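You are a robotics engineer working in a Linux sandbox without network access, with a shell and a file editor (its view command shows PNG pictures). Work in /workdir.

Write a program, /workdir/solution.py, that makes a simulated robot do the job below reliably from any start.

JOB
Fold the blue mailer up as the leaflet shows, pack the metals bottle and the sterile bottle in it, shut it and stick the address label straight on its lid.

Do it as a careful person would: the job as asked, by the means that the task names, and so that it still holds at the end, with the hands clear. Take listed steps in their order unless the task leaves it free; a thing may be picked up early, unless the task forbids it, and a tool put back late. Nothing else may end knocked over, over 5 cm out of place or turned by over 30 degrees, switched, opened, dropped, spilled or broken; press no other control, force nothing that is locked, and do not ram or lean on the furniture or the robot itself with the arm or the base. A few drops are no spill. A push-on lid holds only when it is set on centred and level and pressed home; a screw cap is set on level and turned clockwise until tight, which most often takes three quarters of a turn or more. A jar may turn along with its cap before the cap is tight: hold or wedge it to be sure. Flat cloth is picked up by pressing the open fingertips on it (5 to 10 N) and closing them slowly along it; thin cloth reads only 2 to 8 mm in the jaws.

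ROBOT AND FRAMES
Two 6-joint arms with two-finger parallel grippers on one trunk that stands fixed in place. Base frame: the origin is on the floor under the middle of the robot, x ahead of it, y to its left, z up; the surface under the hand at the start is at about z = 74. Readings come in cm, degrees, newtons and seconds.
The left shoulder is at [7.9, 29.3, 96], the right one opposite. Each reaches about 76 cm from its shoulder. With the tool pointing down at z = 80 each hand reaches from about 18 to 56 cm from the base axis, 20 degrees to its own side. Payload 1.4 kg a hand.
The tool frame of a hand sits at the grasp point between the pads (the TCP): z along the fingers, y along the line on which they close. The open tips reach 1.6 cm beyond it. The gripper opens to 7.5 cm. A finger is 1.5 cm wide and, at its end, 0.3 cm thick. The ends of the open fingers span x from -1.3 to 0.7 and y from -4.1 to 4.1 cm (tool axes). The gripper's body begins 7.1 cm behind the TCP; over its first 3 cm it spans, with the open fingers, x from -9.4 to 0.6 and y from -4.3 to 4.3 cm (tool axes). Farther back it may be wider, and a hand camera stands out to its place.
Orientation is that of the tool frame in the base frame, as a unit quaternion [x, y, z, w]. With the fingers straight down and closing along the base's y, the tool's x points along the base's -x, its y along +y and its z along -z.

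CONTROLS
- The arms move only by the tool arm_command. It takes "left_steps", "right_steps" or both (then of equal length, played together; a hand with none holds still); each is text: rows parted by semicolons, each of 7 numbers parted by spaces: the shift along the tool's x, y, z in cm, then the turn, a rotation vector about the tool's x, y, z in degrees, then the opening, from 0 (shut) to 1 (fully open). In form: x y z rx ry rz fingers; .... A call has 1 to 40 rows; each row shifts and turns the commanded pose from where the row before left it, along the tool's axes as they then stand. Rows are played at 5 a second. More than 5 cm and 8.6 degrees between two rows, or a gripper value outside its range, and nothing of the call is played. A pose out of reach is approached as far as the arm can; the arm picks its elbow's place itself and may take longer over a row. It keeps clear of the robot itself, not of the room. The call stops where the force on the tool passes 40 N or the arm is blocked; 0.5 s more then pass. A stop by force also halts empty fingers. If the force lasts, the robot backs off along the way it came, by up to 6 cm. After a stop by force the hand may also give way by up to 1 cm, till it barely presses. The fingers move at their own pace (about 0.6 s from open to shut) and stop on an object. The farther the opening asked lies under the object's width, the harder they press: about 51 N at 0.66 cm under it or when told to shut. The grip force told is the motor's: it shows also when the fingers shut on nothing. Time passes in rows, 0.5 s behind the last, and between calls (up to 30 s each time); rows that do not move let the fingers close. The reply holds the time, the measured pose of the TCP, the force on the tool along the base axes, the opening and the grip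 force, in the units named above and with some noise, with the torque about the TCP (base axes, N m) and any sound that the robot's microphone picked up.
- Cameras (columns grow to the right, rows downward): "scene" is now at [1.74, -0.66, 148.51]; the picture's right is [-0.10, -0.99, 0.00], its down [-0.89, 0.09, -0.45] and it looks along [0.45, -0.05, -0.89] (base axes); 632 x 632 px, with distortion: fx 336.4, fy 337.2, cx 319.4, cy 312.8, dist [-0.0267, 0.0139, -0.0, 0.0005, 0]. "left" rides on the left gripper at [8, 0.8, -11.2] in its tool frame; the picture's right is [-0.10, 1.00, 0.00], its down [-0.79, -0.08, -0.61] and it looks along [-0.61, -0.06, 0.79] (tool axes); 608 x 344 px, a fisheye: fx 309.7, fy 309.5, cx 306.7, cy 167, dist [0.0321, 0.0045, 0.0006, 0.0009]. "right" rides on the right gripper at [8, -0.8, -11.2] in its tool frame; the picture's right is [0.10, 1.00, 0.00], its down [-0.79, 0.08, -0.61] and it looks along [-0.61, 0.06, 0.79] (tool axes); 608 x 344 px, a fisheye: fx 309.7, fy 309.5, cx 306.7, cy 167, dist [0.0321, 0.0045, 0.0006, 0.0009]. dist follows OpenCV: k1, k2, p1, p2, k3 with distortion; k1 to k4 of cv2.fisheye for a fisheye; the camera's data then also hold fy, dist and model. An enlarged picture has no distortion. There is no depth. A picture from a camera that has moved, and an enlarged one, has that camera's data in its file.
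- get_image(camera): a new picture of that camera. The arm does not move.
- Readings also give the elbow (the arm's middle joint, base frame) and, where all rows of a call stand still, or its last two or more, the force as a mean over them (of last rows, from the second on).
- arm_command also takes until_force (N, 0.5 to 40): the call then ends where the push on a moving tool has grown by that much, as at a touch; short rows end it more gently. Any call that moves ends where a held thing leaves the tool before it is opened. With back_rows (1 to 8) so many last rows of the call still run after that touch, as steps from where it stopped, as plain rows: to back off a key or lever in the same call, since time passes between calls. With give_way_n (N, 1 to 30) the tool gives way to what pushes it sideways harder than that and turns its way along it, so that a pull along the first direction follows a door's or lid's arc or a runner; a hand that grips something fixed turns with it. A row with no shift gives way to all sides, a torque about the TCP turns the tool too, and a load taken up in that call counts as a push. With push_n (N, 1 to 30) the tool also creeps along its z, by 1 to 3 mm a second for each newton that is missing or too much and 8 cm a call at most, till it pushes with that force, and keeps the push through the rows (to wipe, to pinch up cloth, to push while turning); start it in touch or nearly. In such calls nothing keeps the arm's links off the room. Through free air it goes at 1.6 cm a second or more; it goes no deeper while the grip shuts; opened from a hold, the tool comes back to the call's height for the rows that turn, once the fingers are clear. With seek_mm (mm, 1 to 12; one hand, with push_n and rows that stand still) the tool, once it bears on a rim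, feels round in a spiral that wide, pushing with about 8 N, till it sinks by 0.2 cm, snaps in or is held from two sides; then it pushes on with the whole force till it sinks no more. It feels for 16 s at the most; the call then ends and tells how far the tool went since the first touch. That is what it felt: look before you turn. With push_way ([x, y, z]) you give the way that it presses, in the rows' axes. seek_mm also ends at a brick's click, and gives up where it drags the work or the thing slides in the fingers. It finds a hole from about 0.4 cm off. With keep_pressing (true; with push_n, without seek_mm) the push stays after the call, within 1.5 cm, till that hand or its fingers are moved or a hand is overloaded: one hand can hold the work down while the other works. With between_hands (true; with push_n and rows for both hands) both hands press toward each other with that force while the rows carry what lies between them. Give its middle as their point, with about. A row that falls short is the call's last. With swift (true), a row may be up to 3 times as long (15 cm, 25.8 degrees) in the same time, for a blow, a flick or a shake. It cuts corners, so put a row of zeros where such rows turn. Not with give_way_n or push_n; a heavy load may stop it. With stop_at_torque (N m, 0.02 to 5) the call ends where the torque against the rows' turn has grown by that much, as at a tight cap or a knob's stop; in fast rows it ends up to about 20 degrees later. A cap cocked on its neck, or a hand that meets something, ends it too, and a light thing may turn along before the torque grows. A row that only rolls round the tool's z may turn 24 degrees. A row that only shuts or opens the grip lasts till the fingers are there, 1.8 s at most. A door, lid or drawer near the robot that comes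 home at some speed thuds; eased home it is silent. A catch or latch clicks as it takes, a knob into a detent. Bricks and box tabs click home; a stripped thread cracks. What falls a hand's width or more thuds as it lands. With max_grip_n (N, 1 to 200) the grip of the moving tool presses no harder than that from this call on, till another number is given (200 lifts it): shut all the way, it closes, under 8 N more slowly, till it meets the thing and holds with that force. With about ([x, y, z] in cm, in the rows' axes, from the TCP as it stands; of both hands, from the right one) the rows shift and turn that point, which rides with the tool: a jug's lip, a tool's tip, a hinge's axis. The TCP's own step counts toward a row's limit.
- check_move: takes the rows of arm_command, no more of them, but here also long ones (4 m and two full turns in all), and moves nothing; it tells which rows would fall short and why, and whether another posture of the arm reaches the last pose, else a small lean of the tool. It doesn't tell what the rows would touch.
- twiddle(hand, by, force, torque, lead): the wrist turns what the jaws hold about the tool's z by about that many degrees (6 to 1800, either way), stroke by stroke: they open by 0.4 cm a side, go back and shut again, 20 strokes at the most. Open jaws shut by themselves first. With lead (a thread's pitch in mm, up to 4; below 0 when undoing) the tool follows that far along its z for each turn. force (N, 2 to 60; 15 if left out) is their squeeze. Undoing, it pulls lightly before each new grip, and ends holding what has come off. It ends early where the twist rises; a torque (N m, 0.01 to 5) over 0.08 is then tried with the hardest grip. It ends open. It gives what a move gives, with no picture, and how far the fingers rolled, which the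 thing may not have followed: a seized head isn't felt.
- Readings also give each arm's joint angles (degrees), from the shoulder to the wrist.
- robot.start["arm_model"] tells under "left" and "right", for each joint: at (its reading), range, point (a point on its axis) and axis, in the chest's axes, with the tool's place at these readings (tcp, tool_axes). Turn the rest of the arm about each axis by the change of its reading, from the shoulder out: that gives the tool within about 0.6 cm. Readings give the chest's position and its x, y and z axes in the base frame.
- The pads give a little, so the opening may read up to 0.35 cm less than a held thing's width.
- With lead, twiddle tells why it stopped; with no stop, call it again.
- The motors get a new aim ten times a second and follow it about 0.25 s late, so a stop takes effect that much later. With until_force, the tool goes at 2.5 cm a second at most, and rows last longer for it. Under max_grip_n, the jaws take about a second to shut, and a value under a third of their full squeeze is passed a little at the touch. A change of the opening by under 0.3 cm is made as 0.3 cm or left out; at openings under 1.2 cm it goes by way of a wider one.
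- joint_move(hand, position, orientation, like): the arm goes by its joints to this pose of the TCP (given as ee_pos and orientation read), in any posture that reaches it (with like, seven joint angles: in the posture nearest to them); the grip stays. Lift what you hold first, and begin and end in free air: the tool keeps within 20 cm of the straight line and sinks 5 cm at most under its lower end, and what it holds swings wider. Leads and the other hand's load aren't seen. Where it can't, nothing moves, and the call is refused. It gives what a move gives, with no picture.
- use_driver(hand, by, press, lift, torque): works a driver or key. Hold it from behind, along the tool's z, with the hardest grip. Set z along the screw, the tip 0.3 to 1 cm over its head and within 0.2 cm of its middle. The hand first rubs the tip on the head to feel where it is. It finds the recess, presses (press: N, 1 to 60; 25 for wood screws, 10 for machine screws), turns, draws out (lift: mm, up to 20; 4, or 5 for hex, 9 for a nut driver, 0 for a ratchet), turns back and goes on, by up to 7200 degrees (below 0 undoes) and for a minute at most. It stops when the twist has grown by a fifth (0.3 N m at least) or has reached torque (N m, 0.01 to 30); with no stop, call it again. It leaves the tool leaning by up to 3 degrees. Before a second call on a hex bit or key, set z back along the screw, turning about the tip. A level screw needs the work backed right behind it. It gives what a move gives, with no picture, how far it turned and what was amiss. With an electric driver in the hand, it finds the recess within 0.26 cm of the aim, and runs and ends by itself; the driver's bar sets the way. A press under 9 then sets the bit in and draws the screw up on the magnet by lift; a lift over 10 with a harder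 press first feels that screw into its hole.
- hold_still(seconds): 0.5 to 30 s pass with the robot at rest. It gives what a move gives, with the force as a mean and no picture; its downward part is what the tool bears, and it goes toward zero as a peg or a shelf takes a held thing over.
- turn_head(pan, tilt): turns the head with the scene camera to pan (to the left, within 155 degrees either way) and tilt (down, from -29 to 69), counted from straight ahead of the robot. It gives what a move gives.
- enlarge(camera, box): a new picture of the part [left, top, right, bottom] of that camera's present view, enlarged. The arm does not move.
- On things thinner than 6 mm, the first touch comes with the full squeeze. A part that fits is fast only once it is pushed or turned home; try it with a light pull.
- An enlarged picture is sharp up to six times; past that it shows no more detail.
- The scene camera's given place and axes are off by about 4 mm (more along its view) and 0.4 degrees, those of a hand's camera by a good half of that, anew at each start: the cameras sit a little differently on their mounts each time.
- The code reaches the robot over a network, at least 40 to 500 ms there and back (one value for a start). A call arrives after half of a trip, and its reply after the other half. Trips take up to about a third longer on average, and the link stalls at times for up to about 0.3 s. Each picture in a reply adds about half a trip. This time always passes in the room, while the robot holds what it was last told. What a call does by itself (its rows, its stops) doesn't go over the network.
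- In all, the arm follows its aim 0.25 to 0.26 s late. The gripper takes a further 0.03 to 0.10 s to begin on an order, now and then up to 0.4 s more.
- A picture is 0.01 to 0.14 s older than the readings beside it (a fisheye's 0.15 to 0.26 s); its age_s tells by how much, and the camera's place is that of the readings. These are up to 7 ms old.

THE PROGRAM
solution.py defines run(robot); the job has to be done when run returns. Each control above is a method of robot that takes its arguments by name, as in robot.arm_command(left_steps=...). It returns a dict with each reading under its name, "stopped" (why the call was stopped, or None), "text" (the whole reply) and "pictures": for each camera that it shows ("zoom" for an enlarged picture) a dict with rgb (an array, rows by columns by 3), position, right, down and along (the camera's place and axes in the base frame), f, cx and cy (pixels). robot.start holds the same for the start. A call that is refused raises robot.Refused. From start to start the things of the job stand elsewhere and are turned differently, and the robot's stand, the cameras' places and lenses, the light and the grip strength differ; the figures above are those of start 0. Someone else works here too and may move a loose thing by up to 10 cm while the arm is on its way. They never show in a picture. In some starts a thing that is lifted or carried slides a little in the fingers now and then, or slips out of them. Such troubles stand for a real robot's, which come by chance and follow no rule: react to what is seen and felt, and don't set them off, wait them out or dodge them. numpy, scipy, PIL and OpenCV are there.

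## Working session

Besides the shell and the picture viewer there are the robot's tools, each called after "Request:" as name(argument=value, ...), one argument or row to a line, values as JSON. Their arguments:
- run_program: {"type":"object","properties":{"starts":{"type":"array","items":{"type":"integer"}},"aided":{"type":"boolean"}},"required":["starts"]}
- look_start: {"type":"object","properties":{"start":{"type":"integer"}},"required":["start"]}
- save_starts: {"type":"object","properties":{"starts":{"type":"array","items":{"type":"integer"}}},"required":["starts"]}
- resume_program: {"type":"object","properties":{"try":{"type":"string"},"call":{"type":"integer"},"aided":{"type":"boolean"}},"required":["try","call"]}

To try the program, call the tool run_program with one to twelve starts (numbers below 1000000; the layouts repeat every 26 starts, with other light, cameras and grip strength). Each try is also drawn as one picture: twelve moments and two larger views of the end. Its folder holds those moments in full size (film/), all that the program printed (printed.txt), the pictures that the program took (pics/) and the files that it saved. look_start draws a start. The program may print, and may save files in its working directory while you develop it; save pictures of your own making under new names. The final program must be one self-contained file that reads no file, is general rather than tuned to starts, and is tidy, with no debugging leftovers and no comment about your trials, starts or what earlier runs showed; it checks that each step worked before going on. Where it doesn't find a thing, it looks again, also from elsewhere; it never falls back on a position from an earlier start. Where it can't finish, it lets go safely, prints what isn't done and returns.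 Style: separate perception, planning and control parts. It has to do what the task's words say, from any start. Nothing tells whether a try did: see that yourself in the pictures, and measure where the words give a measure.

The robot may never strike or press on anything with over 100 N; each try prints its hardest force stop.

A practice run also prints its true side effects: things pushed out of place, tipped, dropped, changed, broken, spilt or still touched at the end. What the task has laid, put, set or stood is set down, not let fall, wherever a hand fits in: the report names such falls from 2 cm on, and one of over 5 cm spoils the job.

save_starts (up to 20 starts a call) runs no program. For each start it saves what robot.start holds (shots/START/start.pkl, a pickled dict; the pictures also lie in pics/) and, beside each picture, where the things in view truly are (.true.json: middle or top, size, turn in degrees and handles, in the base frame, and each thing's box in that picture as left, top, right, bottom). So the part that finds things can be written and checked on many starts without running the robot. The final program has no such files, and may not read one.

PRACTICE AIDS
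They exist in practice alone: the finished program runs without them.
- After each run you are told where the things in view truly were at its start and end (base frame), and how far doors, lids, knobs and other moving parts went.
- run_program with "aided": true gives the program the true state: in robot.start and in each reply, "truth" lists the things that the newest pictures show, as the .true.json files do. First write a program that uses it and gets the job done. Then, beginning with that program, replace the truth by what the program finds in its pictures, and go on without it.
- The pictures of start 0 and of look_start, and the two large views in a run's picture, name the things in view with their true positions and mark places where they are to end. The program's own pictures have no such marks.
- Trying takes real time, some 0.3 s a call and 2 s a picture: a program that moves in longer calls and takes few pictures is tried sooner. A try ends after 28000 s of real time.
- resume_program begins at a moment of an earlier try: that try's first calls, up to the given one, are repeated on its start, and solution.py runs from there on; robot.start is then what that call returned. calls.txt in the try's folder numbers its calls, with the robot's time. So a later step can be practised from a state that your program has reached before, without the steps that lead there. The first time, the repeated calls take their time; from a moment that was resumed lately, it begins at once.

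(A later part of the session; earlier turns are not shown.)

```bash
cd /workdir && cat p/30_planning.py
```

```text
# ======================================================================================================
# Planning
# ======================================================================================================

def standoff(axes, normal):
    """How far the middle of shut fingertips is from a plane that their corner touches."""
    return 0.6 * abs(axes[:, 0] @ normal) + 0.22 * abs(axes[:, 1] @ normal)


def across(hand, inward, forward=28.0):
    """Tool axes with the jaws' faces parallel to the side creases, leaning back from the lid."""
    return rot(Y, SIDE[hand] * inward) @ attitude(hand, 0, forward)


def by_finger(frame, place, axes, gap, toward, push=(0, 0, 0)):
    """An aim that puts one of the two fingertips, the one that lies farther along toward, at a place."""
    spread = axes[:, 1] * np.sign(axes[:, 1] @ toward)
    return frame.aim(place - spread * gap / 2, axes, gap, push)


def shifted(frame, hand, aim, shifts):
    """The aim at some shifts (u, v, w), with u counted toward the hand's own side."""
    return [aim.but(frame.way(SIDE[hand] * u, v, w)) for u, v, w in shifts]


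def rest_aim(hand, mailer):
    """A place beside and above the mailer where a hand waits."""
    return Frame(39, mailer.origin[1], FACING).aim((SIDE[hand] * 26, -6, 17), attitude(hand, 20, 10, 30))


def park_aim(hand, out=0.0):
    """A place where a hand hides nothing in the middle of the table from the head camera."""
    return Frame(25, 0, FACING).aim((SIDE[hand] * (40 + out), 0, 24 + out / 2), attitude(hand), JAW)


def sighting_aims(chain, hand, blank, balls):
    """Places over the blank, with attitudes like those of the work, from which the hand camera sees its outline."""
    keys = [(12, -5, 8, 40, 30, 35), (5, -6, 7, 28, 24, 88), (3, -1, 8, 10, 0, 90), (8, 4, 9, 0, -5, 15), (-6, 0, 8, 10, 28, 0),
            (4, 0, 7, 0, 30, -10), (10, 0, 7, 62, 20, 0), (8, 9, 8, 55, -8, 0), (10, 5, 8, 45, 40, -45)]
    frame = Frame(max(38.5, blank.origin[0]), blank.origin[1], FACING)
    for u, v, w, *lean in keys:
        aims = (within_reach(chain, frame.aim((SIDE[hand] * u, v, w + rise), attitude(hand, *lean), JAW)) for rise in (0, 3, 6))
        yield from itertools.islice((aim for aim in aims if clearance(chain, hand, aim, balls) > 3.5), 1)


# ---- Reach and room ----

HAND_CORNERS = np.array([(x, y, z) for x in (-9.4, 0.6) for y in (-4.5, 4.5) for z in (-8.7, -12)] + [(8, 0, -12.8)])
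SPARE = 5.0


def room(chain, aim):
    """By how many degrees the arm keeps from its limits at an aim; under SPARE where the hand would meet the trunk."""
    corners = aim.tip + HAND_CORNERS @ aim.axes.T
    from_trunk = np.maximum(corners[:, 0] - 21, corners[:, 2] - 89).min()
    return min(SPARE + 4 * from_trunk, chain.closed_form(aim.tcp, aim.axes)[1])


LEANS = sorted([(pitch, 0, 0) for pitch in range(-24, 49, 2)]
               + [lean for lean in itertools.product((-16, -8, 0, 8, 16, 24), (-12, -6, 0, 6, 12), (-10, -5, 0, 5, 10)) if any(lean[1:])],
               key=lambda lean: np.linalg.norm(np.multiply(lean, (1, 1.3, 1.3))))


def within_reach(chain, aim):
    """The aim, leaned about the fingertips as little as keeps the arm from its limits."""
    pitch = unit(np.cross(aim.tip - chain.points[0], Z))
    about = np.column_stack([pitch, np.cross(Z, pitch), Z])
    for lean in LEANS:
        leaned = Aim(aim.tip, turn_of(about @ lean) @ aim.axes, aim.gap, aim.push, aim.twist)
        if room(chain, leaned) >= SPARE:
            return leaned
    raise Trouble(f'{aim.tip.round()} is out of reach')


def swing(chain, start, end):
    """Aims along a straight line on which the tool turns as it would in a move by the joints."""
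    a, b = (chain.closed_form(aim.tcp, aim.axes)[0] for aim in (start, end))
    count = int(max(np.abs(b - a)[3:].max() / 15, np.linalg.norm(end.tip - start.tip) / 3.4)) + 1
    straight = np.abs(b - a)[3:].max() < 50
    between = [start.toward(end, part) if straight else
               Aim(start.tip + part * (end.tip - start.tip), chain.pose(a + part * (b - a))[1], start.toward(end, part).gap)
               for part in np.arange(1, count) / count]
    return between + [end]


def arm_balls(chain, aim, hand):
    """Balls (x, y, z, radius) that cover the forearm, the wrist, the gripper's motor and its camera."""
    _, _, joints, axes = chain.links(chain.closed_form(aim.tcp, aim.axes)[0])
    camera = np.array([8, -0.8 * SIDE[hand], -12.8])
    on_tool = [(-4.4, 0, -14, 3.6), (-4.4, 0, -16.6, 3.6), (-4.4, 0, -19, 3.6), (*camera, 2.1), (5, 0, -13.9, 1), (2, 0, -15, 1)]
    balls = [(*(aim.tip + aim.axes @ ball[:3]), ball[3]) for ball in np.array(on_tool)]
    wrist = np.array(balls[1][:3])
    out = axes[4] * np.sign(np.cross(axes[4], wrist - joints[3]) @ np.cross(Z, wrist - joints[0]))
    balls += [(*(wrist + out * length), 3.4) for length in (2.7, 5.5)]
    balls += [(*(wrist + part * (joints[3] - wrist)), 3.6) for part in (0.33, 0.67, 1)]
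    return np.array(balls + [(*(joints[3] + part * (joints[2] - joints[3])), 4) for part in np.arange(1, 9) / 8])


def gripper_points(aim):
    outline = [(x, y * (4.5 if depth > 8 else aim.gap / 2 + 0.25 * depth), -depth)
               for depth in (0, 3, 6, 8.7, 12) for y in (-1, 1) for x in np.linspace(0.6, max(-9.4, -0.6 - 0.93 * depth), 3)]
    return aim.tip + np.array(outline) @ aim.axes.T


def clearance(chain, hand, aim, balls):
    """How far a hand and its forearm keep from some balls."""
    if not len(balls):
        return np.inf
    points, radii = balls[:, :3], balls[:, 3]
    x, y, z = ((points - aim.tip) @ aim.axes).T
    half_width = np.minimum(4.5, aim.gap / 2 + np.maximum(0.22 - 0.177 * z, -0.41 - 0.387 * z) + 4.5 * (z < -8.7))
    gripper = np.max([x - 0.6, (0.93 * z - 0.6 - x) * 0.73, -9.4 - x, abs(y) - half_width, z, -12 - z], 0)
    arm = arm_balls(chain, aim, hand)
    return min((gripper - radii).min(), (cdist(arm[:, :3], points) - radii - arm[:, 3:]).min())


def distance(points, balls):
    return (cdist(points, balls[:, :3]) - balls[:, 3]).min(initial=np.inf)


def bottle_balls(bottle):
    return bottle.balls(grid([0], (-1.8, 0, 1.8), [1.5]), 2.1)


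def card_balls(mailer, above=0.0):
    points = mailer.cloud()
    points = points[points[:, 2] >= TABLE + above]
    return np.c_[points, np.zeros(len(points))]


class Bench:
    """The table's near edge, and what stands on the table besides the mailer."""

    def __init__(self):
        self.edge, self.leaflet, self.feeder, self.bottles = 20.0, np.zeros((0, 3)), None, {}

    def fixed(self):
        """Balls that cover the things which have to stay where they are."""
        balls = [np.c_[self.leaflet + (1.2 + 0.3 * w, 0, w), np.full(len(self.leaflet), 1.2)] for w in (0, 4, 8, 12, 16, 20)]
        if self.feeder is not None:
            balls.append(self.feeder.balls(grid(np.linspace(-4.8, 4.8, 5), np.linspace(-0.2, 9, 5), (0, 3.2, 6.3)), 1.4))
        return np.vstack(balls)

    def loose(self, without=None):
        return np.vstack([np.zeros((0, 4))] + [bottle_balls(bottle) for name, bottle in self.bottles.items() if name != without])

    def balls(self, without=None):
        return np.vstack([self.fixed(), self.loose(without)])


class Surroundings:
    """What one arm has to keep clear of: the table, the other arm and some balls."""

    def __init__(self, chain, hand, other_chain, other_aim, balls):
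        self.chain, self.hand = chain, hand
        gripper = gripper_points(other_aim)
        self.balls = np.vstack([balls, np.c_[gripper, np.zeros(len(gripper))],
                                arm_balls(other_chain, other_aim, OTHER[hand]) + (0, 0, 0, 2)])

    def clearance(self, aim):
        if room(self.chain, aim) < 0:
            return -5.0
        arm = arm_balls(self.chain, aim, self.hand)
        lowest = min((arm[:, 2] - arm[:, 3]).min(), gripper_points(aim)[:, 2].min())
        return min(lowest - TABLE, clearance(self.chain, self.hand, aim, self.balls))

    def route(self, start, end, wanted=2.5):
        """Aims for a short way from start to end that keeps clear; near its ends it only has to gain room."""
        side, chain = SIDE[self.hand], self.chain
        shifts = np.array([(0, 0, 0), (0, 0, 6), (0, -5, 6), (7, 0, 4), (7, -5, 8), (0, -8, 11), (0, 0, 14), (13, -5, 12),
                           (13, 3, 6), (6, -8, 18)]) * (side, 1, 1) @ rot(Z, -90).T
        limits = [(aim.tip, min(wanted, self.clearance(aim)) - 0.3) for aim in (start, end)]

        def lack(aims):
            worst = 0.0
            for aim in aims:
                need = min(wanted, *(least + 0.2 * np.linalg.norm(aim.tip - tip) for tip, least in limits))
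                worst = max(worst, need - self.clearance(aim))
            return worst

        def stations(aim):
            found = []
            for shift in [*shifts, -8 * aim.axes[:, 2]]:
                try:
                    station = within_reach(chain, aim.but(shift))
                except Trouble:
                    continue
                found.append((station, lack(swing(chain, aim, station)), np.linalg.norm(shift)))
            return found

        pairs = sorted(itertools.product(stations(start), stations(end)),
                       key=lambda pair: 30 * max(pair[0][1], pair[1][1]) + pair[0][2] + pair[1][2]
                       + np.linalg.norm(pair[0][0].tip - pair[1][0].tip))
        best = (np.inf, None)
        for (a, lack_a, _), (b, lack_b, _) in pairs:
            if max(lack_a, lack_b) < best[0]:
                middle = swing(chain, a, b)
                worst = max(lack_a, lack_b, lack(middle))
                if worst < best[0]:
                    best = (worst, [a, *middle, end])
                if worst <= 0:
                    break
        return best[1], best[0]


def best_place(chains, mailer, bench, needs, from_edge=6.0):
    """Where the mailer is best moved to for a step, and what that costs; needs holds each hand's aims in that step."""
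    card, fixed, loose = mailer.cloud()[::3], bench.fixed(), bench.loose()

    def shift_cost(shift):
        ahead = mailer.origin[0] + shift[0] - bench.edge
        return ((4 + 0.2 * np.linalg.norm(shift)) * shift.any() + 30 * max(0, from_edge - ahead) + 1.5 * max(0, 8 - ahead)
                + 10 * max(0, 1.5 - distance(card + shift, fixed)) + 3 * (distance(card + shift, loose) < 1.5))

    def cost(shift, total, limit):
        for hand, aims in needs.items():
            aims = [aim.but(shift) for aim in aims]
            total += max(0, 9 - min(room(chains[hand], aim) for aim in aims)) ** 2 / 10
            if total < limit:
                total += 6 * max(0, 2 - min(clearance(chains[hand], hand, aim, fixed) for aim in aims)) ** 1.5
        return total

    shifts = np.vstack([np.zeros(3), grid(np.arange(30, 50), np.arange(-14, 23, 2), [TABLE]) - mailer.origin])
    least, best = np.inf, None
    for first, shift in sorted(((shift_cost(shift), shift) for shift in shifts), key=lambda pair: pair[0]):
        total = cost(shift, first, least) if first < least else first
        if total < least:
            least, best = total, shift
    return mailer.moved(*(mailer.origin + best)[:2], mailer.yaw), least


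# ---- Sliding the mailer ----

MIDDLE = np.array([0, 4.0, 0])
PRESS_SPOTS = np.array([spot for spot in grid(np.arange(-18, 19, 3), np.arange(-8, 25, 3))
                        if (panel_at(spot + grid((-1.4, 0, 1.4), (-1.4, 0, 1.4))) >= 0).all()])


def in_the_way(chains, bottle, card, needs):
    """Whether a bottle is too near to some points of card, or to the aims that the hands need."""
    balls = bottle_balls(bottle)
    return distance(card, balls) < 1.0 or any(clearance(chains[hand], hand, aim, balls) < 1.5
                                              for hand, aims in needs.items() for aim in aims)


def dragging(aims, press):
    """Aims for fingertips that press on card and drag it along, with the force that this takes."""
    return [aim.but(push=0.5 * press * (aim.tip - before.tip) / max(0.3, np.linalg.norm(aim.tip - before.tip)) - press * Z)
            for before, aim in zip(aims, aims[1:])]


def straight_path(start, middle, turn):
    """Poses of the mailer on a straight slide that takes its middle to a point and turns it about that."""
    first = start.world(MIDDLE)
    count = int(max(np.linalg.norm(middle - first) / 2, abs(turn) / 8)) + 1
    return [start.moved(*(first + part * (middle - first) - rot(Z, start.yaw + part * turn) @ MIDDLE)[:2], start.yaw + part * turn)
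            for part in np.linspace(0, 1, count + 1)]


def turning_path(start, goal, bench):
    """Poses of the flat blank on a short way to a goal that keeps it on the table and clear of what stands there."""
    rim = np.c_[np.vstack([points[::4] for points in SCATTER.values()]), np.zeros(sum(len(p[::4]) for p in SCATTER.values()))]
    fixed, loose = bench.fixed(), bench.loose()
    fixed = fixed[fixed[:, 2] < TABLE + 1]
    end, turn = goal.world(MIDDLE), wrap(goal.yaw - start.yaw)
    turns = [turn] + [turn - np.copysign(360, turn)] * bool(abs(turn) > 110)
    paths = [straight_path(start, end, turn) for turn in turns]
    for turn, via, share in itertools.product(turns, grid(range(34, 55, 4), range(-6, 23, 4), [TABLE]), (0, 0.5, 1)):
        first = straight_path(start, via, share * turn)
        paths.append(first + straight_path(first[-1], end, (1 - share) * turn)[1:])

    def cost(path):
        cards = [pose.world(rim) for pose in path]
        return len(path) + 3 * (distance(np.vstack(cards[::2]), loose) < 1.5) + sum(
            3 * max(0, 1.5 - distance(card, fixed)) + 2 * max(0, bench.edge + 10 - pose.world(MIDDLE)[0])
            for pose, card in zip(path, cards))

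    least, best = np.inf, None
    for path in sorted(paths, key=len):
        total = cost(path) if len(path) < least else np.inf
        if total < least:
            least, best = total, path
    return best


def turning_stroke(chains, path, bench):
    """Aims with which a fingertip of each hand, pressed on the flat blank, takes it farthest along a path."""
    places = np.array([pose.world(np.c_[PRESS_SPOTS, np.full(len(PRESS_SPOTS), CARD + 0.35)]) for pose in path])
    axes, fixed = {hand: rot(Z, FACING) @ attitude(hand, 22, 15, 60) for hand in HANDS}, bench.fixed()

    def steps(hand, tips):
        def fits(aim):
            return (aim.tip[0] > bench.edge + 1.5 and room(chains[hand], aim) > 8
                    and clearance(chains[hand], hand, aim, fixed) > 1)
        return len(list(itertools.takewhile(fits, (Aim(tip, axes[hand], 0) for tip in tips))))

    left, right = (np.array([steps(hand, tips) for tips in places.transpose(1, 0, 2)]) for hand in HANDS)
    abreast = np.cumprod(places[:, :, None, 1] - places[:, None, :, 1] > 12, axis=0).sum(0)
    span = cdist(PRESS_SPOTS, PRESS_SPOTS)
    counts = np.minimum(np.minimum(left[:, None], right), abreast) * (span > 17)
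    pair = np.unravel_index((counts - abs(span - 24) / 20).argmax(), counts.shape)
< truncated lines 304-434 >
... 13, -7.4, 25, 30, 45), (35, 13, -7.4, 32, 32, 45),
                               (70, 13, -7.4, 40, 30, 35), (105, 13, -7.4, 45, 22, 40), (146, 13, -7.4, 50, 10, 55)],
                 [(7, 0, 10), (4, 0, 2)], [(3, 0, 2), (8, 0, 9)])
TUCK = Fold('tuck', [(-30, 3.5, 23.7, 55, -10, 0), (40, 3.5, 23.7, 55, -10, 0), (80, 3.5, 23.5, 52, -5, 0), (110, 3.5, 23.2, 48, 5, 0)],
            [(4, 2, 5), (0, 0, 0)], [(4, 1, 5)], lead=4)


FRONT_ON_TABLE = 11.9


class Prising:
    """Lifts the edge of a flat flap: one finger stands just behind its crease, the other takes the edge up."""

    def __init__(self, mailer, hand, flap):
        side = SIDE[hand]
        self.mailer, self.hand = mailer, hand
        crease, self.outward, self.width, self.upright, behind, squeeze, self.press, self.grip = {
            'front': ((side * 2.8, -5.3, 0), -Y, 5.0, attitude(hand, 10, 0, 90), 1.4, 0.5, 26, 16),
            'back': ((side * 11.0, 5.3, 0), Y, 4.8, attitude(hand, 0, 0, 90), 1.4, 0.5, 24, 14),
            'back ear': ((side * 9.35, 7.3, 0), side * X, 4.95, attitude(hand, 0, 20, 0), 1.2, 0.7, 20, 12),
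            'inner': ((side * 14.58, 0.3, 0), side * X, 5.39, attitude(hand, 0, 29, 0), 1.2, 0.9, 20, 12),
        }[flap]
        self.foot = crease - behind * self.outward + Z * (CARD + standoff(self.upright, Z))
        self.span, self.shut = self.width + behind, self.width - squeeze

    def aim(self, tilt, spread=0.0, height=0.0, press=0.0, gap=None, load=0.5):
        """Spread is the room between the edge and the outer finger; load is that finger's share of the press."""
        lift, span = rot(np.cross(self.outward, Z), tilt), self.span + spread
        aim = self.mailer.aim(self.foot + height * Z + lift @ self.outward * span / 2, lift @ self.upright,
                              span if gap is None else gap, -press * Z)
        aim.twist = np.cross(self.mailer.axes @ lift @ self.outward * span * (load - 0.5), aim.push)
        return aim

    def needs(self, top):
        return {self.hand: [self.aim(-1, 0.6), self.aim(top / 2), self.aim(top)]}


class SideWall:
    """Rolls one side wall over its ears.

    The hand of that side curls the wall up, pinches it double to break its inner crease, and then keeps it upright
    with one finger behind it and one on top. The other hand pinches the inner wall home, and the finger on top
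    presses the tabs into their slots.
    """

    def __init__(self, mailer, hand):
        self.mailer, self.hand, self.side = mailer, hand, SIDE[hand]

    def curl(self):
        side, name, aims = self.side, self.hand + ' inner', []
        keys = np.array([(6, 0, 4.7, 50), (25, 6, 4.5, 50), (50, 22, 4.2, 50), (96, 56, 3.6, 46)])
        for total in np.arange(6, 97, 6):
            outer, reach, inward = [np.interp(total, keys[:, 0], column) for column in keys[:, 1:].T]
            top = max(0, total - outer - 15) * 0.35
            state = self.mailer.folded({self.hand + ' outer': outer, self.hand + ' top': top, name: total - outer - top})
            axes = across(self.hand, inward, 25)
            place = behind_panel(state, name, np.array([side * (15.06 + reach), 0.5]), axes)
            place[2] = max(place[2], standoff(axes, Z) + 0.35)
            aims.append(self.mailer.aim(place, axes, 0, total / 200 * state.normal(name)))
        return aims

    def astride(self, out, v, w, lean, gap, inward=0.0, down=0.0):
        """The own hand's outer fingertip is so far out from the upright wall, and its other one farther in."""
        axes = across(self.hand, lean, np.interp(lean, (0, 68), (28, 22)))
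        return by_finger(self.mailer, (self.side * (9.75 + out), v, w), axes, gap, self.side * X,
                         (-self.side * inward, 0, -down))

    def double(self):
        keys = [(7.85, 0.5, 2.8, 46, 7.5), (4.05, 0, 2.9, 50, 7.5, 1), (1.15, -0.5, 3.1, 52, 6, 1.5), (0, -1, 2.9, 47, 5.1, 2.5),
                (0, -1, 2.8, 34, 4.4, 2.5), (0, -1.5, 2.7, 22, 3.4, 1), (0.2, -1.5, 2.5, 13, 2), (0.4, -1.5, 2.4, 10, 0.85)]
        return [self.astride(*key) for key in keys]

    def mount(self):
        keys = [(0.2, -1.5, 2.5, 13, 2), (0, -1, 2.7, 22, 3.6, 1), (0, 0.5, 2.7, 45, 4.4, 2.5), (0, 1.7, 2.6, 68, 3.6, 3.5),
                (0, 1.7, 1.9, 68, 3.6, 4, 3), (0, 1.7, 1.8, 68, 3.6, 3, 7)]
        return [self.astride(*key) for key in keys]

    def pinch(self):
        """Aims for the other hand, whose inner finger leads the inner wall down."""
        axes = across(OTHER[self.hand], 7)
        keys = [(6, 7, 4.8), (6, 4.9, 4.8), (6.3, 3.7, 4.4), (6.9, 2.9, 3.6), (8, 2.4, 2.1), (9, 2.2, 1.0)]
        return [by_finger(self.mailer, (self.side * u, -2.4, w), axes, gap, -self.side * X) for u, w, gap in keys]

    def needs(self):
        own = shifted(self.mailer, self.hand, self.curl()[0], [(2, 0, 0)]) + self.curl()[::5] + self.double()[:3] + self.mount()[-1:]
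        return {self.hand: own, OTHER[self.hand]: [base_pin(self.mailer, OTHER[self.hand]), *self.pinch()[::2]]}


def astride_lid(mailer, hand, out, before, gap, heading=0.0, push=(0, 0, 0)):
    """Jaws that come from the side; the front fingertip is so far out from the wing's crease and before the lid."""
    lean = mailer.angles['back'] + mailer.angles['lid'] - 90
    place = mailer.on('lid', SIDE[hand] * (8.76 + out), 14.7, before)
    axes = rot(X, lean) @ rot(Z, SIDE[hand] * heading) @ attitude(hand, np.interp(out, (-1, 2), (72, 62)), 0, 90)
    return by_finger(mailer, place, axes, gap, -Y, push)


def wing_wrap(mailer, hand):
    """Aims on which the front finger takes a wing round its crease till the jaws could pinch it to the lid."""
    aims = [astride_lid(mailer, hand, 2.7, -behind, 5.5) for behind in (3.4, 2.7, 2, 1.4, 0.7)]
    for angle in range(0, 141, 14):
        normal = mailer.folded({hand + ' wing': angle}).normal(hand + ' wing')
        force = crease_stiffness(hand + ' wing') * (angle - rest_after(angle)) / 2.7
        gap = np.interp(angle, (100, 140), (5.5, 2.6))
        aims.append(astride_lid(mailer, hand, 2.7 * cos(angle), 2.7 * sin(angle), gap, 0, force * normal))
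    return aims


def lid_flap_needs(mailer, hand):
    """The aims for the two wings, and for the tuck flap if this hand folds it."""
    needs = {each: [astride_lid(mailer, each, 8, 3, 6), *wing_wrap(mailer, each)[::5]] for each in HANDS}
    return needs | {hand: needs[hand] + TUCK.needs(mailer, hand)[hand]}


BACKSTOP_APPROACH = [(8, 3, 3), (0, 1, 1.2), (0, 0, 1)]


def backstop(mailer, hand):
    """Open jaws flat against the back wall, with the lower fingertip standing on the table."""
    return by_finger(mailer, (SIDE[hand] * 3.5, 6.0, 0.25), attitude(hand, 60), 5, -Z)


class Shutting:
    """One finger leads the tuck flap in behind the front wall; the other follows on the lid and presses it home."""

    ALONG = 4.3
    LEAN = 30

    def __init__(self, mailer, hand):
        self.mailer, self.hand, self.u = mailer, hand, -SIDE[hand] * self.ALONG

    def _state(self, lid, tuck):
        return self.mailer.folded({'lid': lid + 90 - self.mailer.angles['back'], 'tuck': tuck})

    def _axes(self, tilt):
        return attitude(self.hand, self.LEAN, tilt, 90)

    def leading(self):
        first, start = self.mailer.angles['tuck'], min(45, self.mailer.angles['lid'] - 8)
        keys = np.array([(start, first), (max(start, 25), first), (max(start, 42), first + 4), (51, max(first + 4, 80)),
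                         (56, 96), (61, 110), (65, 114), (70, 112)])
        aims = []
        for step in np.linspace(0, 7, 22):
            lid, tuck = (np.interp(step, range(8), column) for column in keys.T)
            state = self._state(lid, tuck)
            front, rear = state.on('tuck', self.u, 23.4, -0.25), state.on('lid', self.u, 18.0, -0.5)
            axes = self._axes(max(np.interp(lid, (0, 50), (20, -5)), angle_about(X, Y, rear - front)))
            push = (crease_stiffness('tuck') * (tuck - first) / 2.8 * 0.8 * state.normal('tuck')
                    + max(0, lid) / 80 * state.normal('lid'))
            aims.append(by_finger(self.mailer, front, axes, np.linalg.norm(rear - front), -Y, push))
        return aims

    def pressing(self):
        keys = [(70, 30, 3.6, 1.5), (71, 22, 5.2, 1), (76, 15, 5.5, 1.5), (83, 10, 5.5, 2), (90, 8, 5.5, 3), (91, 8, 5.5, 8)]
        return [by_finger(self.mailer, self._state(lid, 90).on('lid', self.u, 18.0, -0.4), self._axes(tilt), gap, Y, -force * Z)
                for lid, tilt, gap, force in keys]

    def needs(self):
        other = OTHER[self.hand]
        stop = backstop(self.mailer, other)
        return {self.hand: self.leading()[::5] + self.pressing()[-1:], other: [stop, *shifted(self.mailer, other, stop, [(5, 2, 2)])]}


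# ---- Bottles and label ----

def bottle_grip(bottle, hand, lean, end=0.0, askew=0.0, tilt=0.0):
    """Open jaws about a lying bottle, leaning toward one of its ends; they may be askew and tilted across it."""
    axes = rot(Z, end + askew) @ rot(Y, tilt) @ attitude(hand, 0, lean)
    return bottle.aim(np.array([0, 0.3 if end else -0.7, 2.1 + 2.5 * abs(sin(tilt))]) + TIP * axes[:, 2], axes, 7.0)


class Carry:
    """How a hand takes a bottle to a goal: the grip, and the bottle's places on the way as shifts from the goal."""

    HOVER = 7.0

    def __init__(self, hand, grip, goal, way):
        self.hand, self.grip, self.goal, self.way = hand, grip, goal, way

    def taking(self, bottle):
        aim = bottle_grip(bottle, self.hand, *self.grip)
        return [aim.but(self.HOVER * Z - 2 * aim.axes[:, 2]), aim.but(3.5 * Z), aim]

    def setting(self):
        lean, end, _, tilt = self.grip
        aim = bottle_grip(self.goal, self.hand, lean, end).but(2.5 * abs(sin(tilt)) * Z, gap=0)
        return [aim.but(shift) for shift in self.way]


def plan_carry(chain, hand, bottle, goals, leans, balls):
    """The plainest grip with which a bottle can be taken to the first possible of some goals; None if there is none.

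    Each goal is a frame for the bottle with the shifts that lead to it.
    """
    grips = sorted(itertools.product(leans, (0, 180), (0, -15, 15, -30, 30), (0, -12, 12, -24, 24)),
                   key=lambda grip: abs(grip[0] - leans[0]) / 3 + abs(grip[2]) + 2 * abs(grip[3]))

    def in_reach(aims):
        return all(room(chain, aim) > 8 for aim in aims)

    for grip in grips:
        taking = Carry(hand, grip, None, None).taking(bottle)
        if in_reach(taking) and all(clearance(chain, hand, aim, balls) > 0.6 for aim in taking):
            for goal, way in goals:
                carry = Carry(hand, grip, goal, way)
                if in_reach(carry.setting()):
                    return carry
    return None


def spots_aside(hand, bottle, bench, others, card):
    """Goals for a bottle that are out of the way of some points of card, the best first."""
    spots = grid(np.arange(max(33, bench.edge + 7), 56, 3), -SIDE[hand] * np.arange(40, 53, 4), [TABLE])
    spots = [spot for spot in spots if distance([spot], others) > 7 and cdist([spot], card).min() > 7]
    spots.sort(key=lambda spot: abs(spot[0] - 44) / 2 - abs(spot[1]) + 0.1 * np.linalg.norm(spot - bottle.origin))
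    return [(Frame(*spot[:2], yaw), [4.3 * Z, 0.8 * Z, 0 * Z]) for spot in spots[:6] for yaw in (-90, 90, -60, 120, -120, 60)]


def spots_inside(mailer, hand, u):
    """Goals for a bottle in the mailer, either way round; the way leads over the side wall, before the lid's wing."""
    side = SIDE[hand]
    way = [(side * 20 - u, -4, 4.3), (side * 15 - u, -3.8, 6.6), (0, -3.4, 6.6), (0, -0.9, 6.2), (0, 0, 2), (0, 0, CARD)]
    return [(Frame(*mailer.world((u, v, 0))[:2], mailer.yaw + turn), [mailer.way(*shift) for shift in way])
            for v, turn in ((0.3, 0), (0, 180))]


def is_inside(mailer, bottle):
    u, v, _ = mailer.local(bottle.origin)
    return mailer.angles['front'] > 70 and abs(u) < 8 and abs(v) < 4


ASIDE_LEANS = (15, 0, 30, 45)
PACKING_LEANS = (40, 34)
SLOT = 2.9


def packing_needs(mailer, hand):
    return [aim for u in (-SLOT, SLOT)
            for aim in Carry(hand, (PACKING_LEANS[0], 0, 0, 0), *spots_inside(mailer, hand, u)[0]).setting()[2::3]]


class LabelGrip:
    """A pinch on the label's free end by its faces, with the hand's camera on its outer side.

    The jaws lie in a plane through that end, which rises toward the hand by the pitch and is twisted about the
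    label's length. In this plane the fingers are turned by the heading.
    """

    DEPTH = 1.4

    def __init__(self, hand, heading, pitch, twist=0.0):
        side = SIDE[hand]
        self.hand, self.heading, self.pitch = hand, heading, pitch
        self.along = rot(X, -pitch) @ Y
        self.axes = (rot(X, -pitch) @ rot(Y, side * twist) @ rot(Z, side * heading)
                     @ np.column_stack([side * X, -side * Z, Y]))

    def at(self, frame, place, gap=0.0):
        """The aim that has the lower fingertip at a place; the frame's v runs along the label from its free end."""
        return by_finger(frame, np.asarray(place, float) - 0.15 * self.along, self.axes, gap, -Z)

    def taking(self, label):
        under = np.array([0, -4, FEEDER_TOP]) + self.DEPTH * self.along
        held = np.array([0, -1.65, FEEDER_TOP]) - (2.35 - self.DEPTH) * self.along
        return [self.at(label, under - (0, 3, 0.1), 3.6), self.at(label, under - (0, 0.1, 0.1), 3.6),
                self.at(label, (under + held) / 2 + (0, 0, 0.1), 1.7), self.at(label, held)]

    def peeling(self, label):
        return [self.at(label, (0, self.DEPTH - 4 + 0.45 * rise, FEEDER_TOP + rise)) for rise in (1, 6, 9)]

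    def laying(self, mailer):
        """Aims that set the label's far edge on the lid and then lower the held end."""
        edge, free = np.array([LABEL_PLACE, 4, LID_TOP]), 8 - self.DEPTH
        touch = edge - free * self.along
        down = [edge - free * rot(X, -slope) @ Y + (0, 0.005 * (self.pitch - slope), 0) for slope in np.linspace(self.pitch, 5, 5)[1:]]
        return [self.at(mailer, place) for place in [touch + 4 * Z, touch + 0.6 * Z, touch, *down]]


def label_grip(chain, hand, label):
    """The plainest grip with which a hand can take the label off its feeder."""
    def cost(angles):
        grip = LabelGrip(hand, *angles)
        aims = grip.taking(label)[:2] + grip.peeling(label)[-1:]
        strain = max(0, 10 - min(room(chain, aim) for aim in aims))
        return strain ** 2 + np.linalg.norm((np.array(angles) - (-10, 35, 0)) * (1, 0.6, 1.5))

    return LabelGrip(hand, *min(grid(range(-40, 31, 5), range(15, 61, 5), range(-20, 31, 5)), key=cost))


def laying_needs(mailer, grip):
    other = OTHER[grip.hand]
    return {grip.hand: grip.laying(mailer)[::3], other: [on_label(mailer, other, v) for v in (3.2, -3.2)]}


LABEL_APPROACH = [(2, 1, 7), (0, 0, 1)]


def on_label(mailer, hand, v):
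    """Shut fingertips on the middle line of the label's place."""
    axes = attitude(hand, 22, 0, 90)
    return mailer.aim((LABEL_PLACE, v, LID_TOP + standoff(axes, Z)), axes, 0)
```

```bash
cd /workdir && sed -n 300,440p p/30_planning.py
```

```text
    abreast = np.cumprod(places[:, :, None, 1] - places[:, None, :, 1] > 12, axis=0).sum(0)
    span = cdist(PRESS_SPOTS, PRESS_SPOTS)
    counts = np.minimum(np.minimum(left[:, None], right), abreast) * (span > 17)
    pair = np.unravel_index((counts - abs(span - 24) / 20).argmax(), counts.shape)
    if counts[pair] < 2:
        raise Trouble('the hands cannot get at the blank to turn it')
    return {hand: [Aim(tip, axes[hand], 0) for tip in places[:counts[pair], spot]] for hand, spot in zip(HANDS, pair)}


PIN_APPROACH = [(0, -3, 10), (0, -0.5, 4), (0, 0, 1)]
OPEN_APPROACH = [(4, -1, 11), (0, 0, 1)]


def base_pin(mailer, hand, out=4.6, gap=5.5, lean=0.0):
    """Fingertips standing on the base, clear of raised walls; on the lid if that is shut."""
    axes = across(hand, lean)
    height = LID_TOP if mailer.angles['lid'] > 75 else CARD
    return mailer.aim((SIDE[hand] * out, -0.8, height + standoff(axes, Z)), axes, gap)


def sliding_stroke(path):
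    """Aims with which fingertips, pressed on the base, take the mailer along a path."""
    angles = path[0].angles
    between_wings = angles['lid'] < 75 and max(angles['left wing'], angles['right wing']) > 30
    if between_wings:
        hand = 'left' if path[-1].origin[1] > 0 else 'right'
        return {hand: [base_pin(pose.moved(*pose.origin[:2], path[0].yaw), hand, 0, 0) for pose in path]}
    return {hand: [base_pin(pose, hand, 6.0, 0, 13) for pose in path] for hand in HANDS}


def flat_pin(u, v, gap, lean, heading=0.0):
    """Gives the function that stands two fingertips on a flat panel; u is counted toward the hand's own side."""
    def pin(mailer, hand):
        axes = rot(Z, -SIDE[hand] * heading) @ attitude(hand, lean, 0, 90)
        return mailer.aim((SIDE[hand] * u, v, CARD + standoff(axes, Z)), axes, gap)
    return pin


# ---- Folding ----

def rest_after(angle):
    """The angle to which a crease springs back after it was bent so far."""
    return max(0.0, 0.55 * angle - 3.7)


SHUT_FINGERS = np.array([(x, side * (0.22 + 0.177 * depth), -depth) for depth in np.arange(0, 3.01, 0.05)
                         for x in (0.6, -0.6 - 0.93 * depth) for side in (-1, 1)])


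def behind_panel(state, name, spot, axes):
    """Where shut fingertips are, level with a flat spot of a panel, when the fingers touch it from outside."""
    _, _, away, outline = PANELS[name]
    turn = state.frame(name)[0]
    points = SHUT_FINGERS @ axes.T @ turn
    under = points[:, :2] @ away <= max(0.1, *(np.array(outline) - spot) @ away)
    return state.on(name, *spot, -CARD / 2 - points[under, 2].max())


def crease_stiffness(name):
    """N cm for each degree; it goes with the crease's length."""
    _, crease, away, outline = PANELS[name]
    points = np.array(outline)
    on_crease = points[np.abs((points - crease) @ away) < 0.05]
    return 0.013 * np.ptp(on_crease @ (away[1], away[0]))


@dataclasses.dataclass
class Fold:
    """How shut fingers push a panel round its crease while the other hand, at its pin, holds the mailer down.

    Each key holds the panel's angle, the flat place (u, v) that is touched, and the tool's attitude. Before and after
    are shifts from the first and the last aim. Each u is counted toward the pushing hand's own side.
    """

    panel: str
    keys: list
    before: list
    after: list
    pin: object = base_pin
    force: float = 24
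    lead: int = 3
    speed: float = 1.2

    def name(self, hand):
        return self.panel if self.panel in PANELS else f'{hand} {self.panel}'

    def in_reach(self, chain, mailer, hand):
        """This fold, with the least change of each key's attitude that keeps the arm from its limits."""
        changes = sorted(itertools.product((0, -8, 8, -16), range(-15, 31, 5), (0, -15, 15)),
                         key=lambda change: np.linalg.norm(np.multiply(change, (1, 1, 0.6))))
        name, keys = self.name(hand), []
        for angle, u, v, *lean in self.keys:
            place = mailer.folded({name: angle}).on(name, SIDE[hand] * u, v, -0.6)
            change = max(changes, key=lambda c: min(8, room(chain, mailer.aim(place, attitude(hand, *np.add(lean, c))))))
            keys.append((angle, u, v, *np.add(lean, change)))
        return dataclasses.replace(self, keys=keys)

    def aims(self, mailer, hand):
        """Aims that lead to the panel, push it round, let it come back gently, and lead away."""
        name, keys = self.name(hand), np.array(self.keys, float)
        _, crease, away, _ = PANELS[name]
        now, last = mailer.angles[name], keys[-1, 0]

        def aim(angle, strain, binding=0.0):
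            u, v, *lean = [np.interp(angle, keys[:, 0], column) for column in keys[:, 1:].T]
            state, axes, spot = mailer.folded({name: angle}), attitude(hand, *lean), np.array([SIDE[hand] * u, v])
            place = behind_panel(state, name, spot, axes)
            place[2] = max(place[2], standoff(axes, Z) + 0.35)
            torque = crease_stiffness(name) * max(0, strain) + binding * (name in ('front', 'back'))
            return mailer.aim(place, axes, 0, torque / ((spot - crease) @ away) * state.normal(name))

        rest = max(rest_after(last), now)
        forth = [aim(a, min(a - now, a - rest_after(a)), np.interp(a, (126, 148), (0, 18)))
                 for a in np.r_[np.arange(min(keys[0, 0], now - 3), last - 2, 6), last]]
        back = [aim(a, 0.7 * (a - rest)) for a in np.arange(last - 6, min(rest - 8, last - 7), -6)]
        return shifted(mailer, hand, forth[0], self.before), forth, back, shifted(mailer, hand, back[-1], self.after)

    def needs(self, mailer, hand):
        before, forth, _, after = self.aims(mailer.resting_on('base'), hand)
        return {hand: [before[-1], *forth[::5], forth[-1], after[-1]], OTHER[hand]: [self.pin(mailer, OTHER[hand])]}


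BACK_UP = Fold('back', [(8, 11.3, 16, 55, 15, 0), (30, 10, 15.5, 55, 10, 0), (50, 8, 14.5, 55, 0, 0), (80, 7, 12, 58, -10, 0),
                        (108, 6.5, 10.5, 55, -10, 0)],
               [(4, 0, 8), (4, 0, 0)], [(2, 1, -0.5), (10, 1, 0)], flat_pin(1, -2.3, 4.5, 38, 20), 20, 2, 1)
FRONT_OVER = Fold('front', [(8, 5.5, -10.1, 20, 25, 90), (45, 5.5, -9.6, 25, 25, 90), (72, 5.5, -9.35, 30, 24, 88),
                            (96, 5.5, -8.9, 32, 20, 85), (130, 5.5, -9.0, 35, 10, 80), (168, 5.5, -9.2, 35, 0, 75)],
                  [(0, -1.8, 9), (0, -1.8, 1), (0, -1.8, 0)], [(0, -1.5, 0), (3, -1.5, 8)], flat_pin(3, 2.2, 4, 35), 20, 2, 0.8)
BACK_OVER = Fold('back', [(44, 7.5, 14.5, 55, 0, 0), (80, 6.5, 13, 58, -10, 0), (110, 6.5, 11.5, 55, -10, 0),
                          (134, 6.5, 9.6, 50, -10, 0), (154, 6.5, 9.2, 45, -10, 0)],
                 [(8, 0, 8), (8, 0, 0)], [(2, 1, 0), (11, 1, 3)], flat_pin(16.2, 0, 7.5, 38), 30, 2, 1)
BACK_EAR = Fold('back ear', [(-38, 13.4, 7.2, 50, 10, 0), (0, 13, 7.2, 50, 5, 0), (35, 13, 7.2, 50, 5, -15),
                             (70, 13, 7.2, 50, 20, -30), (105, 13, 7.2, 50, 40, -45), (146, 13, 7.2, 42, 50, -60)],
                [(7, 0, 10), (4, 0, 2)], [(3, 0, 2), (8, 0, 9)])
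FRONT_EAR = Fold('front ear', [(-50, 13, -7.4, 20, 25, 50), (0, 13, -7.4, 25, 30, 45), (35, 13, -7.4, 32, 32, 45),
                               (70, 13, -7.4, 40, 30, 35), (105, 13, -7.4, 45, 22, 40), (146, 13, -7.4, 50, 10, 55)],
                 [(7, 0, 10), (4, 0, 2)], [(3, 0, 2), (8, 0, 9)])
TUCK = Fold('tuck', [(-30, 3.5, 23.7, 55, -10, 0), (40, 3.5, 23.7, 55, -10, 0), (80, 3.5, 23.5, 52, -5, 0), (110, 3.5, 23.2, 48, 5, 0)],
            [(4, 2, 5), (0, 0, 0)], [(4, 1, 5)], lead=4)
```

```bash
cd /workdir && cat p/40_control.py p/45_scene.py
```

```text
# ======================================================================================================
# Control
# ======================================================================================================

class Stopped(Trouble):
    """The robot stopped a move; the hands that moved no longer press."""


class Arm:
    """One arm: where it truly is, where it is aimed, and the commands that take it there.

    The joints are soft and stick, so each is commanded beyond its goal by its dead band, in the way that it
    moves, and further by the angle that makes the wanted push. The dead band grows with the joint's load.
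    """

    STIFFNESS = np.array([80, 80, 80, 10, 10, 10.0])
    BAND_PER_LOAD = np.array([.12, .12, .12, .5, .8, .8])
    TRIM_LIMIT = np.array([1.2, 1.5, 1.5, 5, 5, 3])

    def __init__(self, start, hand):
        self.hand, self.chain, self.errors = hand, Chain(start, hand), Errors()
        self.bands = {1: np.array([.45, .1, .12, .5, .65, .75]), -1: -np.array([.45, .48, .4, .7, .88, .82])}
        self.lessons = {1: np.ones(6), -1: np.ones(6)}
        self.sense, self.travel, self.band, self.trim, self.torque = np.zeros((5, 6))
        self.read(start)
        self.command, self.goal, self.sent = self.q.copy(), self.q.copy(), self.reading
        self.aim = self.actual.but(gap=min(JAW, self.gap))

    def read(self, reply):
        def value(name):
            return reply[f'{self.hand}_{name}']

        self.reading = np.array(value('ee_pos')), Rotation.from_quat(value('orientation')).as_matrix()
        self.q = self.chain.solve(*self.reading, np.array(value('joint angles'))[Chain.USED])[0]
        self.gap, self.grip, self.force = value('opening'), value('finger_force'), np.array(value('wrist_force'))

    def slack(self, q, sense):
        return self.errors.slack(self.chain.load(q) - self.torque, sense)

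    @property
    def actual(self):
        p, r = self.chain.pose(self.q + self.slack(self.q, self.sense))
        return Aim(p + TIP * r[:, 2] + self.errors.base, r, self.gap)

    def believe(self, errors):
        self.errors = errors
        self.aim = self.actual.but(gap=self.aim.gap)
        self.goal = self.q.copy()

    def commands(self, way):
        """The pose to command for each aim of a way."""
        poses, turned_at = [], self.goal if self.trim.any() else self.q
        self.travel = np.zeros(6)
        for aim in way:
            _, axes, jac = self.chain.jacobian(self.goal)
            self.torque = jac.T @ np.r_[aim.push, aim.twist + np.cross(TIP * axes[:, 2], aim.push)] / 100
            slack = self.slack(self.goal, self.sense / 2)
            self.goal = self.chain.solve(aim.tcp - self.errors.base, aim.axes, self.goal + slack)[0] - slack
            step = self.goal - turned_at
            moves = np.abs(step) > 0.06
            sense = np.where(moves, np.sign(step), self.sense)
            self.travel = self.travel * (sense == self.sense) + np.abs(step) * moves
            self.sense, turned_at = sense, np.where(moves, self.goal, turned_at)
            self.band = (self.bands[1] * (sense > 0) + self.bands[-1] * (sense < 0)
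                         + sense * self.BAND_PER_LOAD * np.abs(self.chain.load(self.goal) - self.torque))
            command = (self.goal + self.band - self.errors.backlash * sense / 2 + self.trim
                       + np.degrees(self.torque / self.STIFFNESS))
            self.command = np.clip(command, self.chain.limits[:, 0] + 0.3, self.chain.limits[:, 1] - 0.3)
            poses.append((*self.chain.pose(self.command), aim.gap))
        self.aim = way[-1]
        return poses

    def learn_bands(self, q_before):
        """After a move through free air, the lag of each joint that moved is its dead band."""
        moved = (self.travel > 0.8) & (np.abs(self.q - q_before) > 0.5)
        for sense, band in self.bands.items():
            taught = moved & (self.sense == sense)
            self.lessons[sense] = np.minimum(self.lessons[sense] + taught, 8)
            band += np.clip(self.command - self.q - self.band, -0.6, 0.6) * taught / self.lessons[sense]

    def take_up_lag(self, gain=0.8):
        """Adds what the joints lag behind their goal to the commands that follow."""
        lag = self.goal - self.errors.backlash * self.sense / 2 - self.q
        self.trim = np.clip(self.trim + gain * lag, -self.TRIM_LIMIT, self.TRIM_LIMIT)

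    def lost_track(self):
        return np.abs(self.command - self.q - self.band).max() > 3.0

    def way(self, aims, speed, turn, rows):
        """One aim a row from the present aim through the given ones, easing out at the end."""
        way, last = [self.aim], self.aim
        for aim in aims:
            aim = within_reach(self.chain, aim.with_gap(last.gap) if aim.gap is None else aim)
            count = rows or int(np.ceil(max(np.linalg.norm(aim.tcp - last.tcp) / speed,
                                            np.linalg.norm(rotvec_of(last.axes.T @ aim.axes)) / turn,
                                            np.linalg.norm(aim.push - last.push) / 4, 1) - 1e-6))
            way += [last.toward(aim, (i + 1) / count) for i in range(count)]
            last = aim
        before = Aim(way[-2].tip, way[-2].axes, last.gap, last.push, last.twist)
        size = max(np.linalg.norm(last.tcp - before.tcp) / 0.35, np.linalg.norm(rotvec_of(before.axes.T @ last.axes)))
        parts = (.5, .8, .93) if size > 3 else (.6, .88) if size > 1.5 else ()
        return way[1:-1] + [before.toward(last, part) for part in parts] + [last]


class Body:
    """The robot's two arms and cameras."""

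    FULL_GRIP = 200

    def __init__(self, robot):
        self.robot = robot
        self.arms = {hand: Arm(robot.start, hand) for hand in HANDS}
        self.reply = robot.start
        self.head_error = np.zeros(6)
        self.head_picture = None

    def call(self, control, **arguments):
        self.reply = getattr(self.robot, control)(**arguments)
        if 'left_ee_pos' in self.reply:
            for arm in self.arms.values():
                arm.read(self.reply)
        return self.reply

    def turn_head(self, pan, tilt):
        self.call('turn_head', pan=pan, tilt=tilt)
        return self.overview()

    def overview(self):
        self.head_picture = self.call('get_image', camera='scene')['pictures']['scene']
        return View(self.head_picture, self.head_error)

    def zoom(self, centre, half):
        """An enlarged picture of the head camera that shows so many cm to each side of a point."""
        whole = View(self.head_picture, self.head_error)
        size = np.array(whole.rgb.shape[1::-1])
        side = min(size.min(), int(2 * half * whole.focal[0] / ((centre - whole.pose[0]) @ whole.pose[1][:, 2])))
        corner = np.clip(whole.project(centre) - side / 2, 0, size - side).astype(int)
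        reply = self.call('enlarge', camera='scene', box=[*corner.tolist(), *(corner + side).tolist()])
        return View(reply['pictures']['zoom'], self.head_error)

    def hand_view(self, hand):
        """A picture of a hand's camera, placed where the arm's errors say that it truly is."""
        self.call('hold_still', seconds=0.5)
        view, arm = View(self.call('get_image', camera=hand)['pictures'][hand]), self.arms[hand]
        view.pose = Sighting(view, arm).camera(arm.errors)
        return view

    def heard(self, sound):
        """How often the sound was heard during the last call."""
        return sum(line.count(sound) for line in self.reply['text'].splitlines() if line.startswith('heard'))

    def move(self, aims, speed=2.0, turn=5.0, rows=None, grip=FULL_GRIP, free=False, trimmed=False):
        """Takes each hand through its aims; speed and turn are per row."""
        before = {hand: self.arms[hand].q.copy() for hand in aims}
        for hand in aims:
            self.arms[hand].trim *= trimmed
        poses = {hand: self.arms[hand].commands(self.arms[hand].way(way if isinstance(way, list) else [way],
                                                                    speed, turn, rows))
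                 for hand, way in aims.items()}
        self._play(self._in_step(poses), grip)
        if free:
            for hand in aims:
                arm = self.arms[hand]
                if arm.lost_track():
                    self.reset(hand)
                else:
                    arm.learn_bands(before[hand])

    def follow(self, hand, aims, lead=2, **options):
        """Takes a hand along aims against a load, never aiming far ahead of where it has got to.

        Gives the number of the aim that was reached.
        """
        arm, reached, aimed = self.arms[hand], 0, -1
        tips = np.array([aim.tip for aim in aims])
        for _ in range(len(aims) // lead + 6):
            aimed, first = min(max(aimed, reached + lead), len(aims) - 1), aimed + 1
            self.move({hand: aims[min(first, aimed):aimed + 1]}, trimmed=True, **options)
            reached = int(np.linalg.norm(tips - arm.actual.tip, axis=1).argmin())
            if reached == len(aims) - 1:
                break
            if reached > aimed:
                arm.trim /= 2
            else:
                arm.take_up_lag()
        return reached

    def reset(self, hand):
        """Commands the arm's present pose outright, so that the robot's aim is known again."""
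        arm = self.arms[hand]
        pose = arm.reading
        try:
            self.call('joint_move', hand=hand, position=pose[0].tolist(),
                      orientation=Rotation.from_matrix(pose[1]).as_quat().tolist())
        except self.robot.Refused:
            pose = arm.chain.pose(arm.q + arm.band)
        arm.sent, arm.command = pose, arm.chain.solve(*pose, arm.q)[0]
        arm.believe(arm.errors)

    def _in_step(self, poses):
        """The hands' poses as lists of equal length, with steps that are too long divided."""
        rows, last = {hand: [] for hand in poses}, {hand: self.arms[hand].sent for hand in poses}
        for i in range(max(map(len, poses.values()))):
            goal = {hand: way[min(i, len(way) - 1)] for hand, way in poses.items()}
            turn = {hand: rotvec_of(last[hand][1].T @ goal[hand][1]) for hand in poses}
            count = 1 + int(max(max(np.linalg.norm(goal[hand][0] - last[hand][0]) / 4.8,
                                    np.linalg.norm(turn[hand]) / 8.3) for hand in poses))
            for hand in poses:
                (p, r), (end, _, gap) = last[hand][:2], goal[hand]
                rows[hand] += [(p + (end - p) * k / count, r @ turn_of(turn[hand] * k / count), gap)
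                               for k in range(1, count + 1)]
            last = goal
        return rows

    def _play(self, rows, grip):
        for first in range(0, max(map(len, rows.values())), 40):
            steps = {}
            for hand, way in rows.items():
                arm, text = self.arms[hand], []
                for p, r, gap in way[first:first + 40]:
                    at, axes = arm.sent
                    numbers = [*axes.T @ (p - at), *rotvec_of(axes.T @ r), np.clip(gap / JAW, 0, 1)]
                    text.append(' '.join(f'{number:.4f}' for number in numbers))
                    arm.sent = p, r
                steps[hand + '_steps'] = ';'.join(text)
            stopped = self.call('arm_command', max_grip_n=grip, **steps)['stopped']
            if stopped:
                pushes = {hand: arm.aim.push for hand, arm in self.arms.items() if hand not in rows}
                for arm in self.arms.values():
                    arm.sent, arm.command = arm.reading, arm.q.copy()
                    arm.believe(arm.errors)
                for hand, push in pushes.items():
                    if push.any():
                        self.move({hand: self.arms[hand].aim.but(push=push)})
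                raise Stopped(stopped)


class Scene:
    """What the cameras have told of the mailer and of the things round it."""

    def __init__(self, body):
        self.body, self.mailer, self.bench = body, Mailer(42, 0, FACING), Bench()
        self.other_blue = np.zeros((0, 3))

    def finder(self, view):
        return MailerFinder(view, self.other_blue)

    def close_up(self):
        cloud = self.mailer.cloud()
        return self.body.zoom((cloud.min(0) + cloud.max(0)) / 2, 27)

    def look(self, ranges=None, guesses=({},)):
        """Brings the mailer up to date; ranges gives the angles that creases may have, and guesses their likely ones."""
        finder, guesses = self.finder(self.close_up()), [self.mailer.folded(angles) for angles in guesses]
        if 5 < self.mailer.angles['base'] + self.mailer.angles['back'] < 35:
            guesses = [guess.resting_on(name) for guess in guesses for name in ('base', 'back')]
        self.mailer, overlap = max((finder.fit(guess, ranges or {}) for guess in guesses), key=lambda fit: fit[1])
        return overlap

    def check_unmoved(self):
        if self.finder(self.close_up()).stray(self.mailer) > 0.1:
            raise Trouble('the mailer is no longer where it was')

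    def find(self, view, name):
        """Looks for a thing in a wide view, and then closely at each place where it may be; tells whether it was found."""
        if name == 'mailer':
            self.mailer = self.finder(view).search(self.mailer, 35, 180)
            return self.look() > 0.85
        if name == 'label':
            fits = (fit_label(self.body.zoom(guess.world((0, 0, FEEDER_TOP)), 12), guess, FEEDER_TOP)
                    for guess in spot_labels(view, self.bench.edge))
        else:
            fits = (fit_bottle(self.body.zoom(guess.origin, 12), name, guess) for guess in spot_bottles(view, name))
        found = next(filter(None, itertools.islice(fits, 3)), None)
        if found and name == 'label':
            self.bench.feeder = found
        elif found:
            self.bench.bottles[name] = found
        return bool(found)

    def survey_bench(self, view):
        self.bench.edge = table_edge(view)
        self.bench.leaflet, self.other_blue = find_leaflet(view)

    def calibrate_head(self):
        view = self.close_up()
        self.body.head_error = fit_head(view, self.mailer)
        view.pose = view.corrected(self.body.head_error)
        self.mailer = self.finder(view).refine(self.mailer, {})
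```

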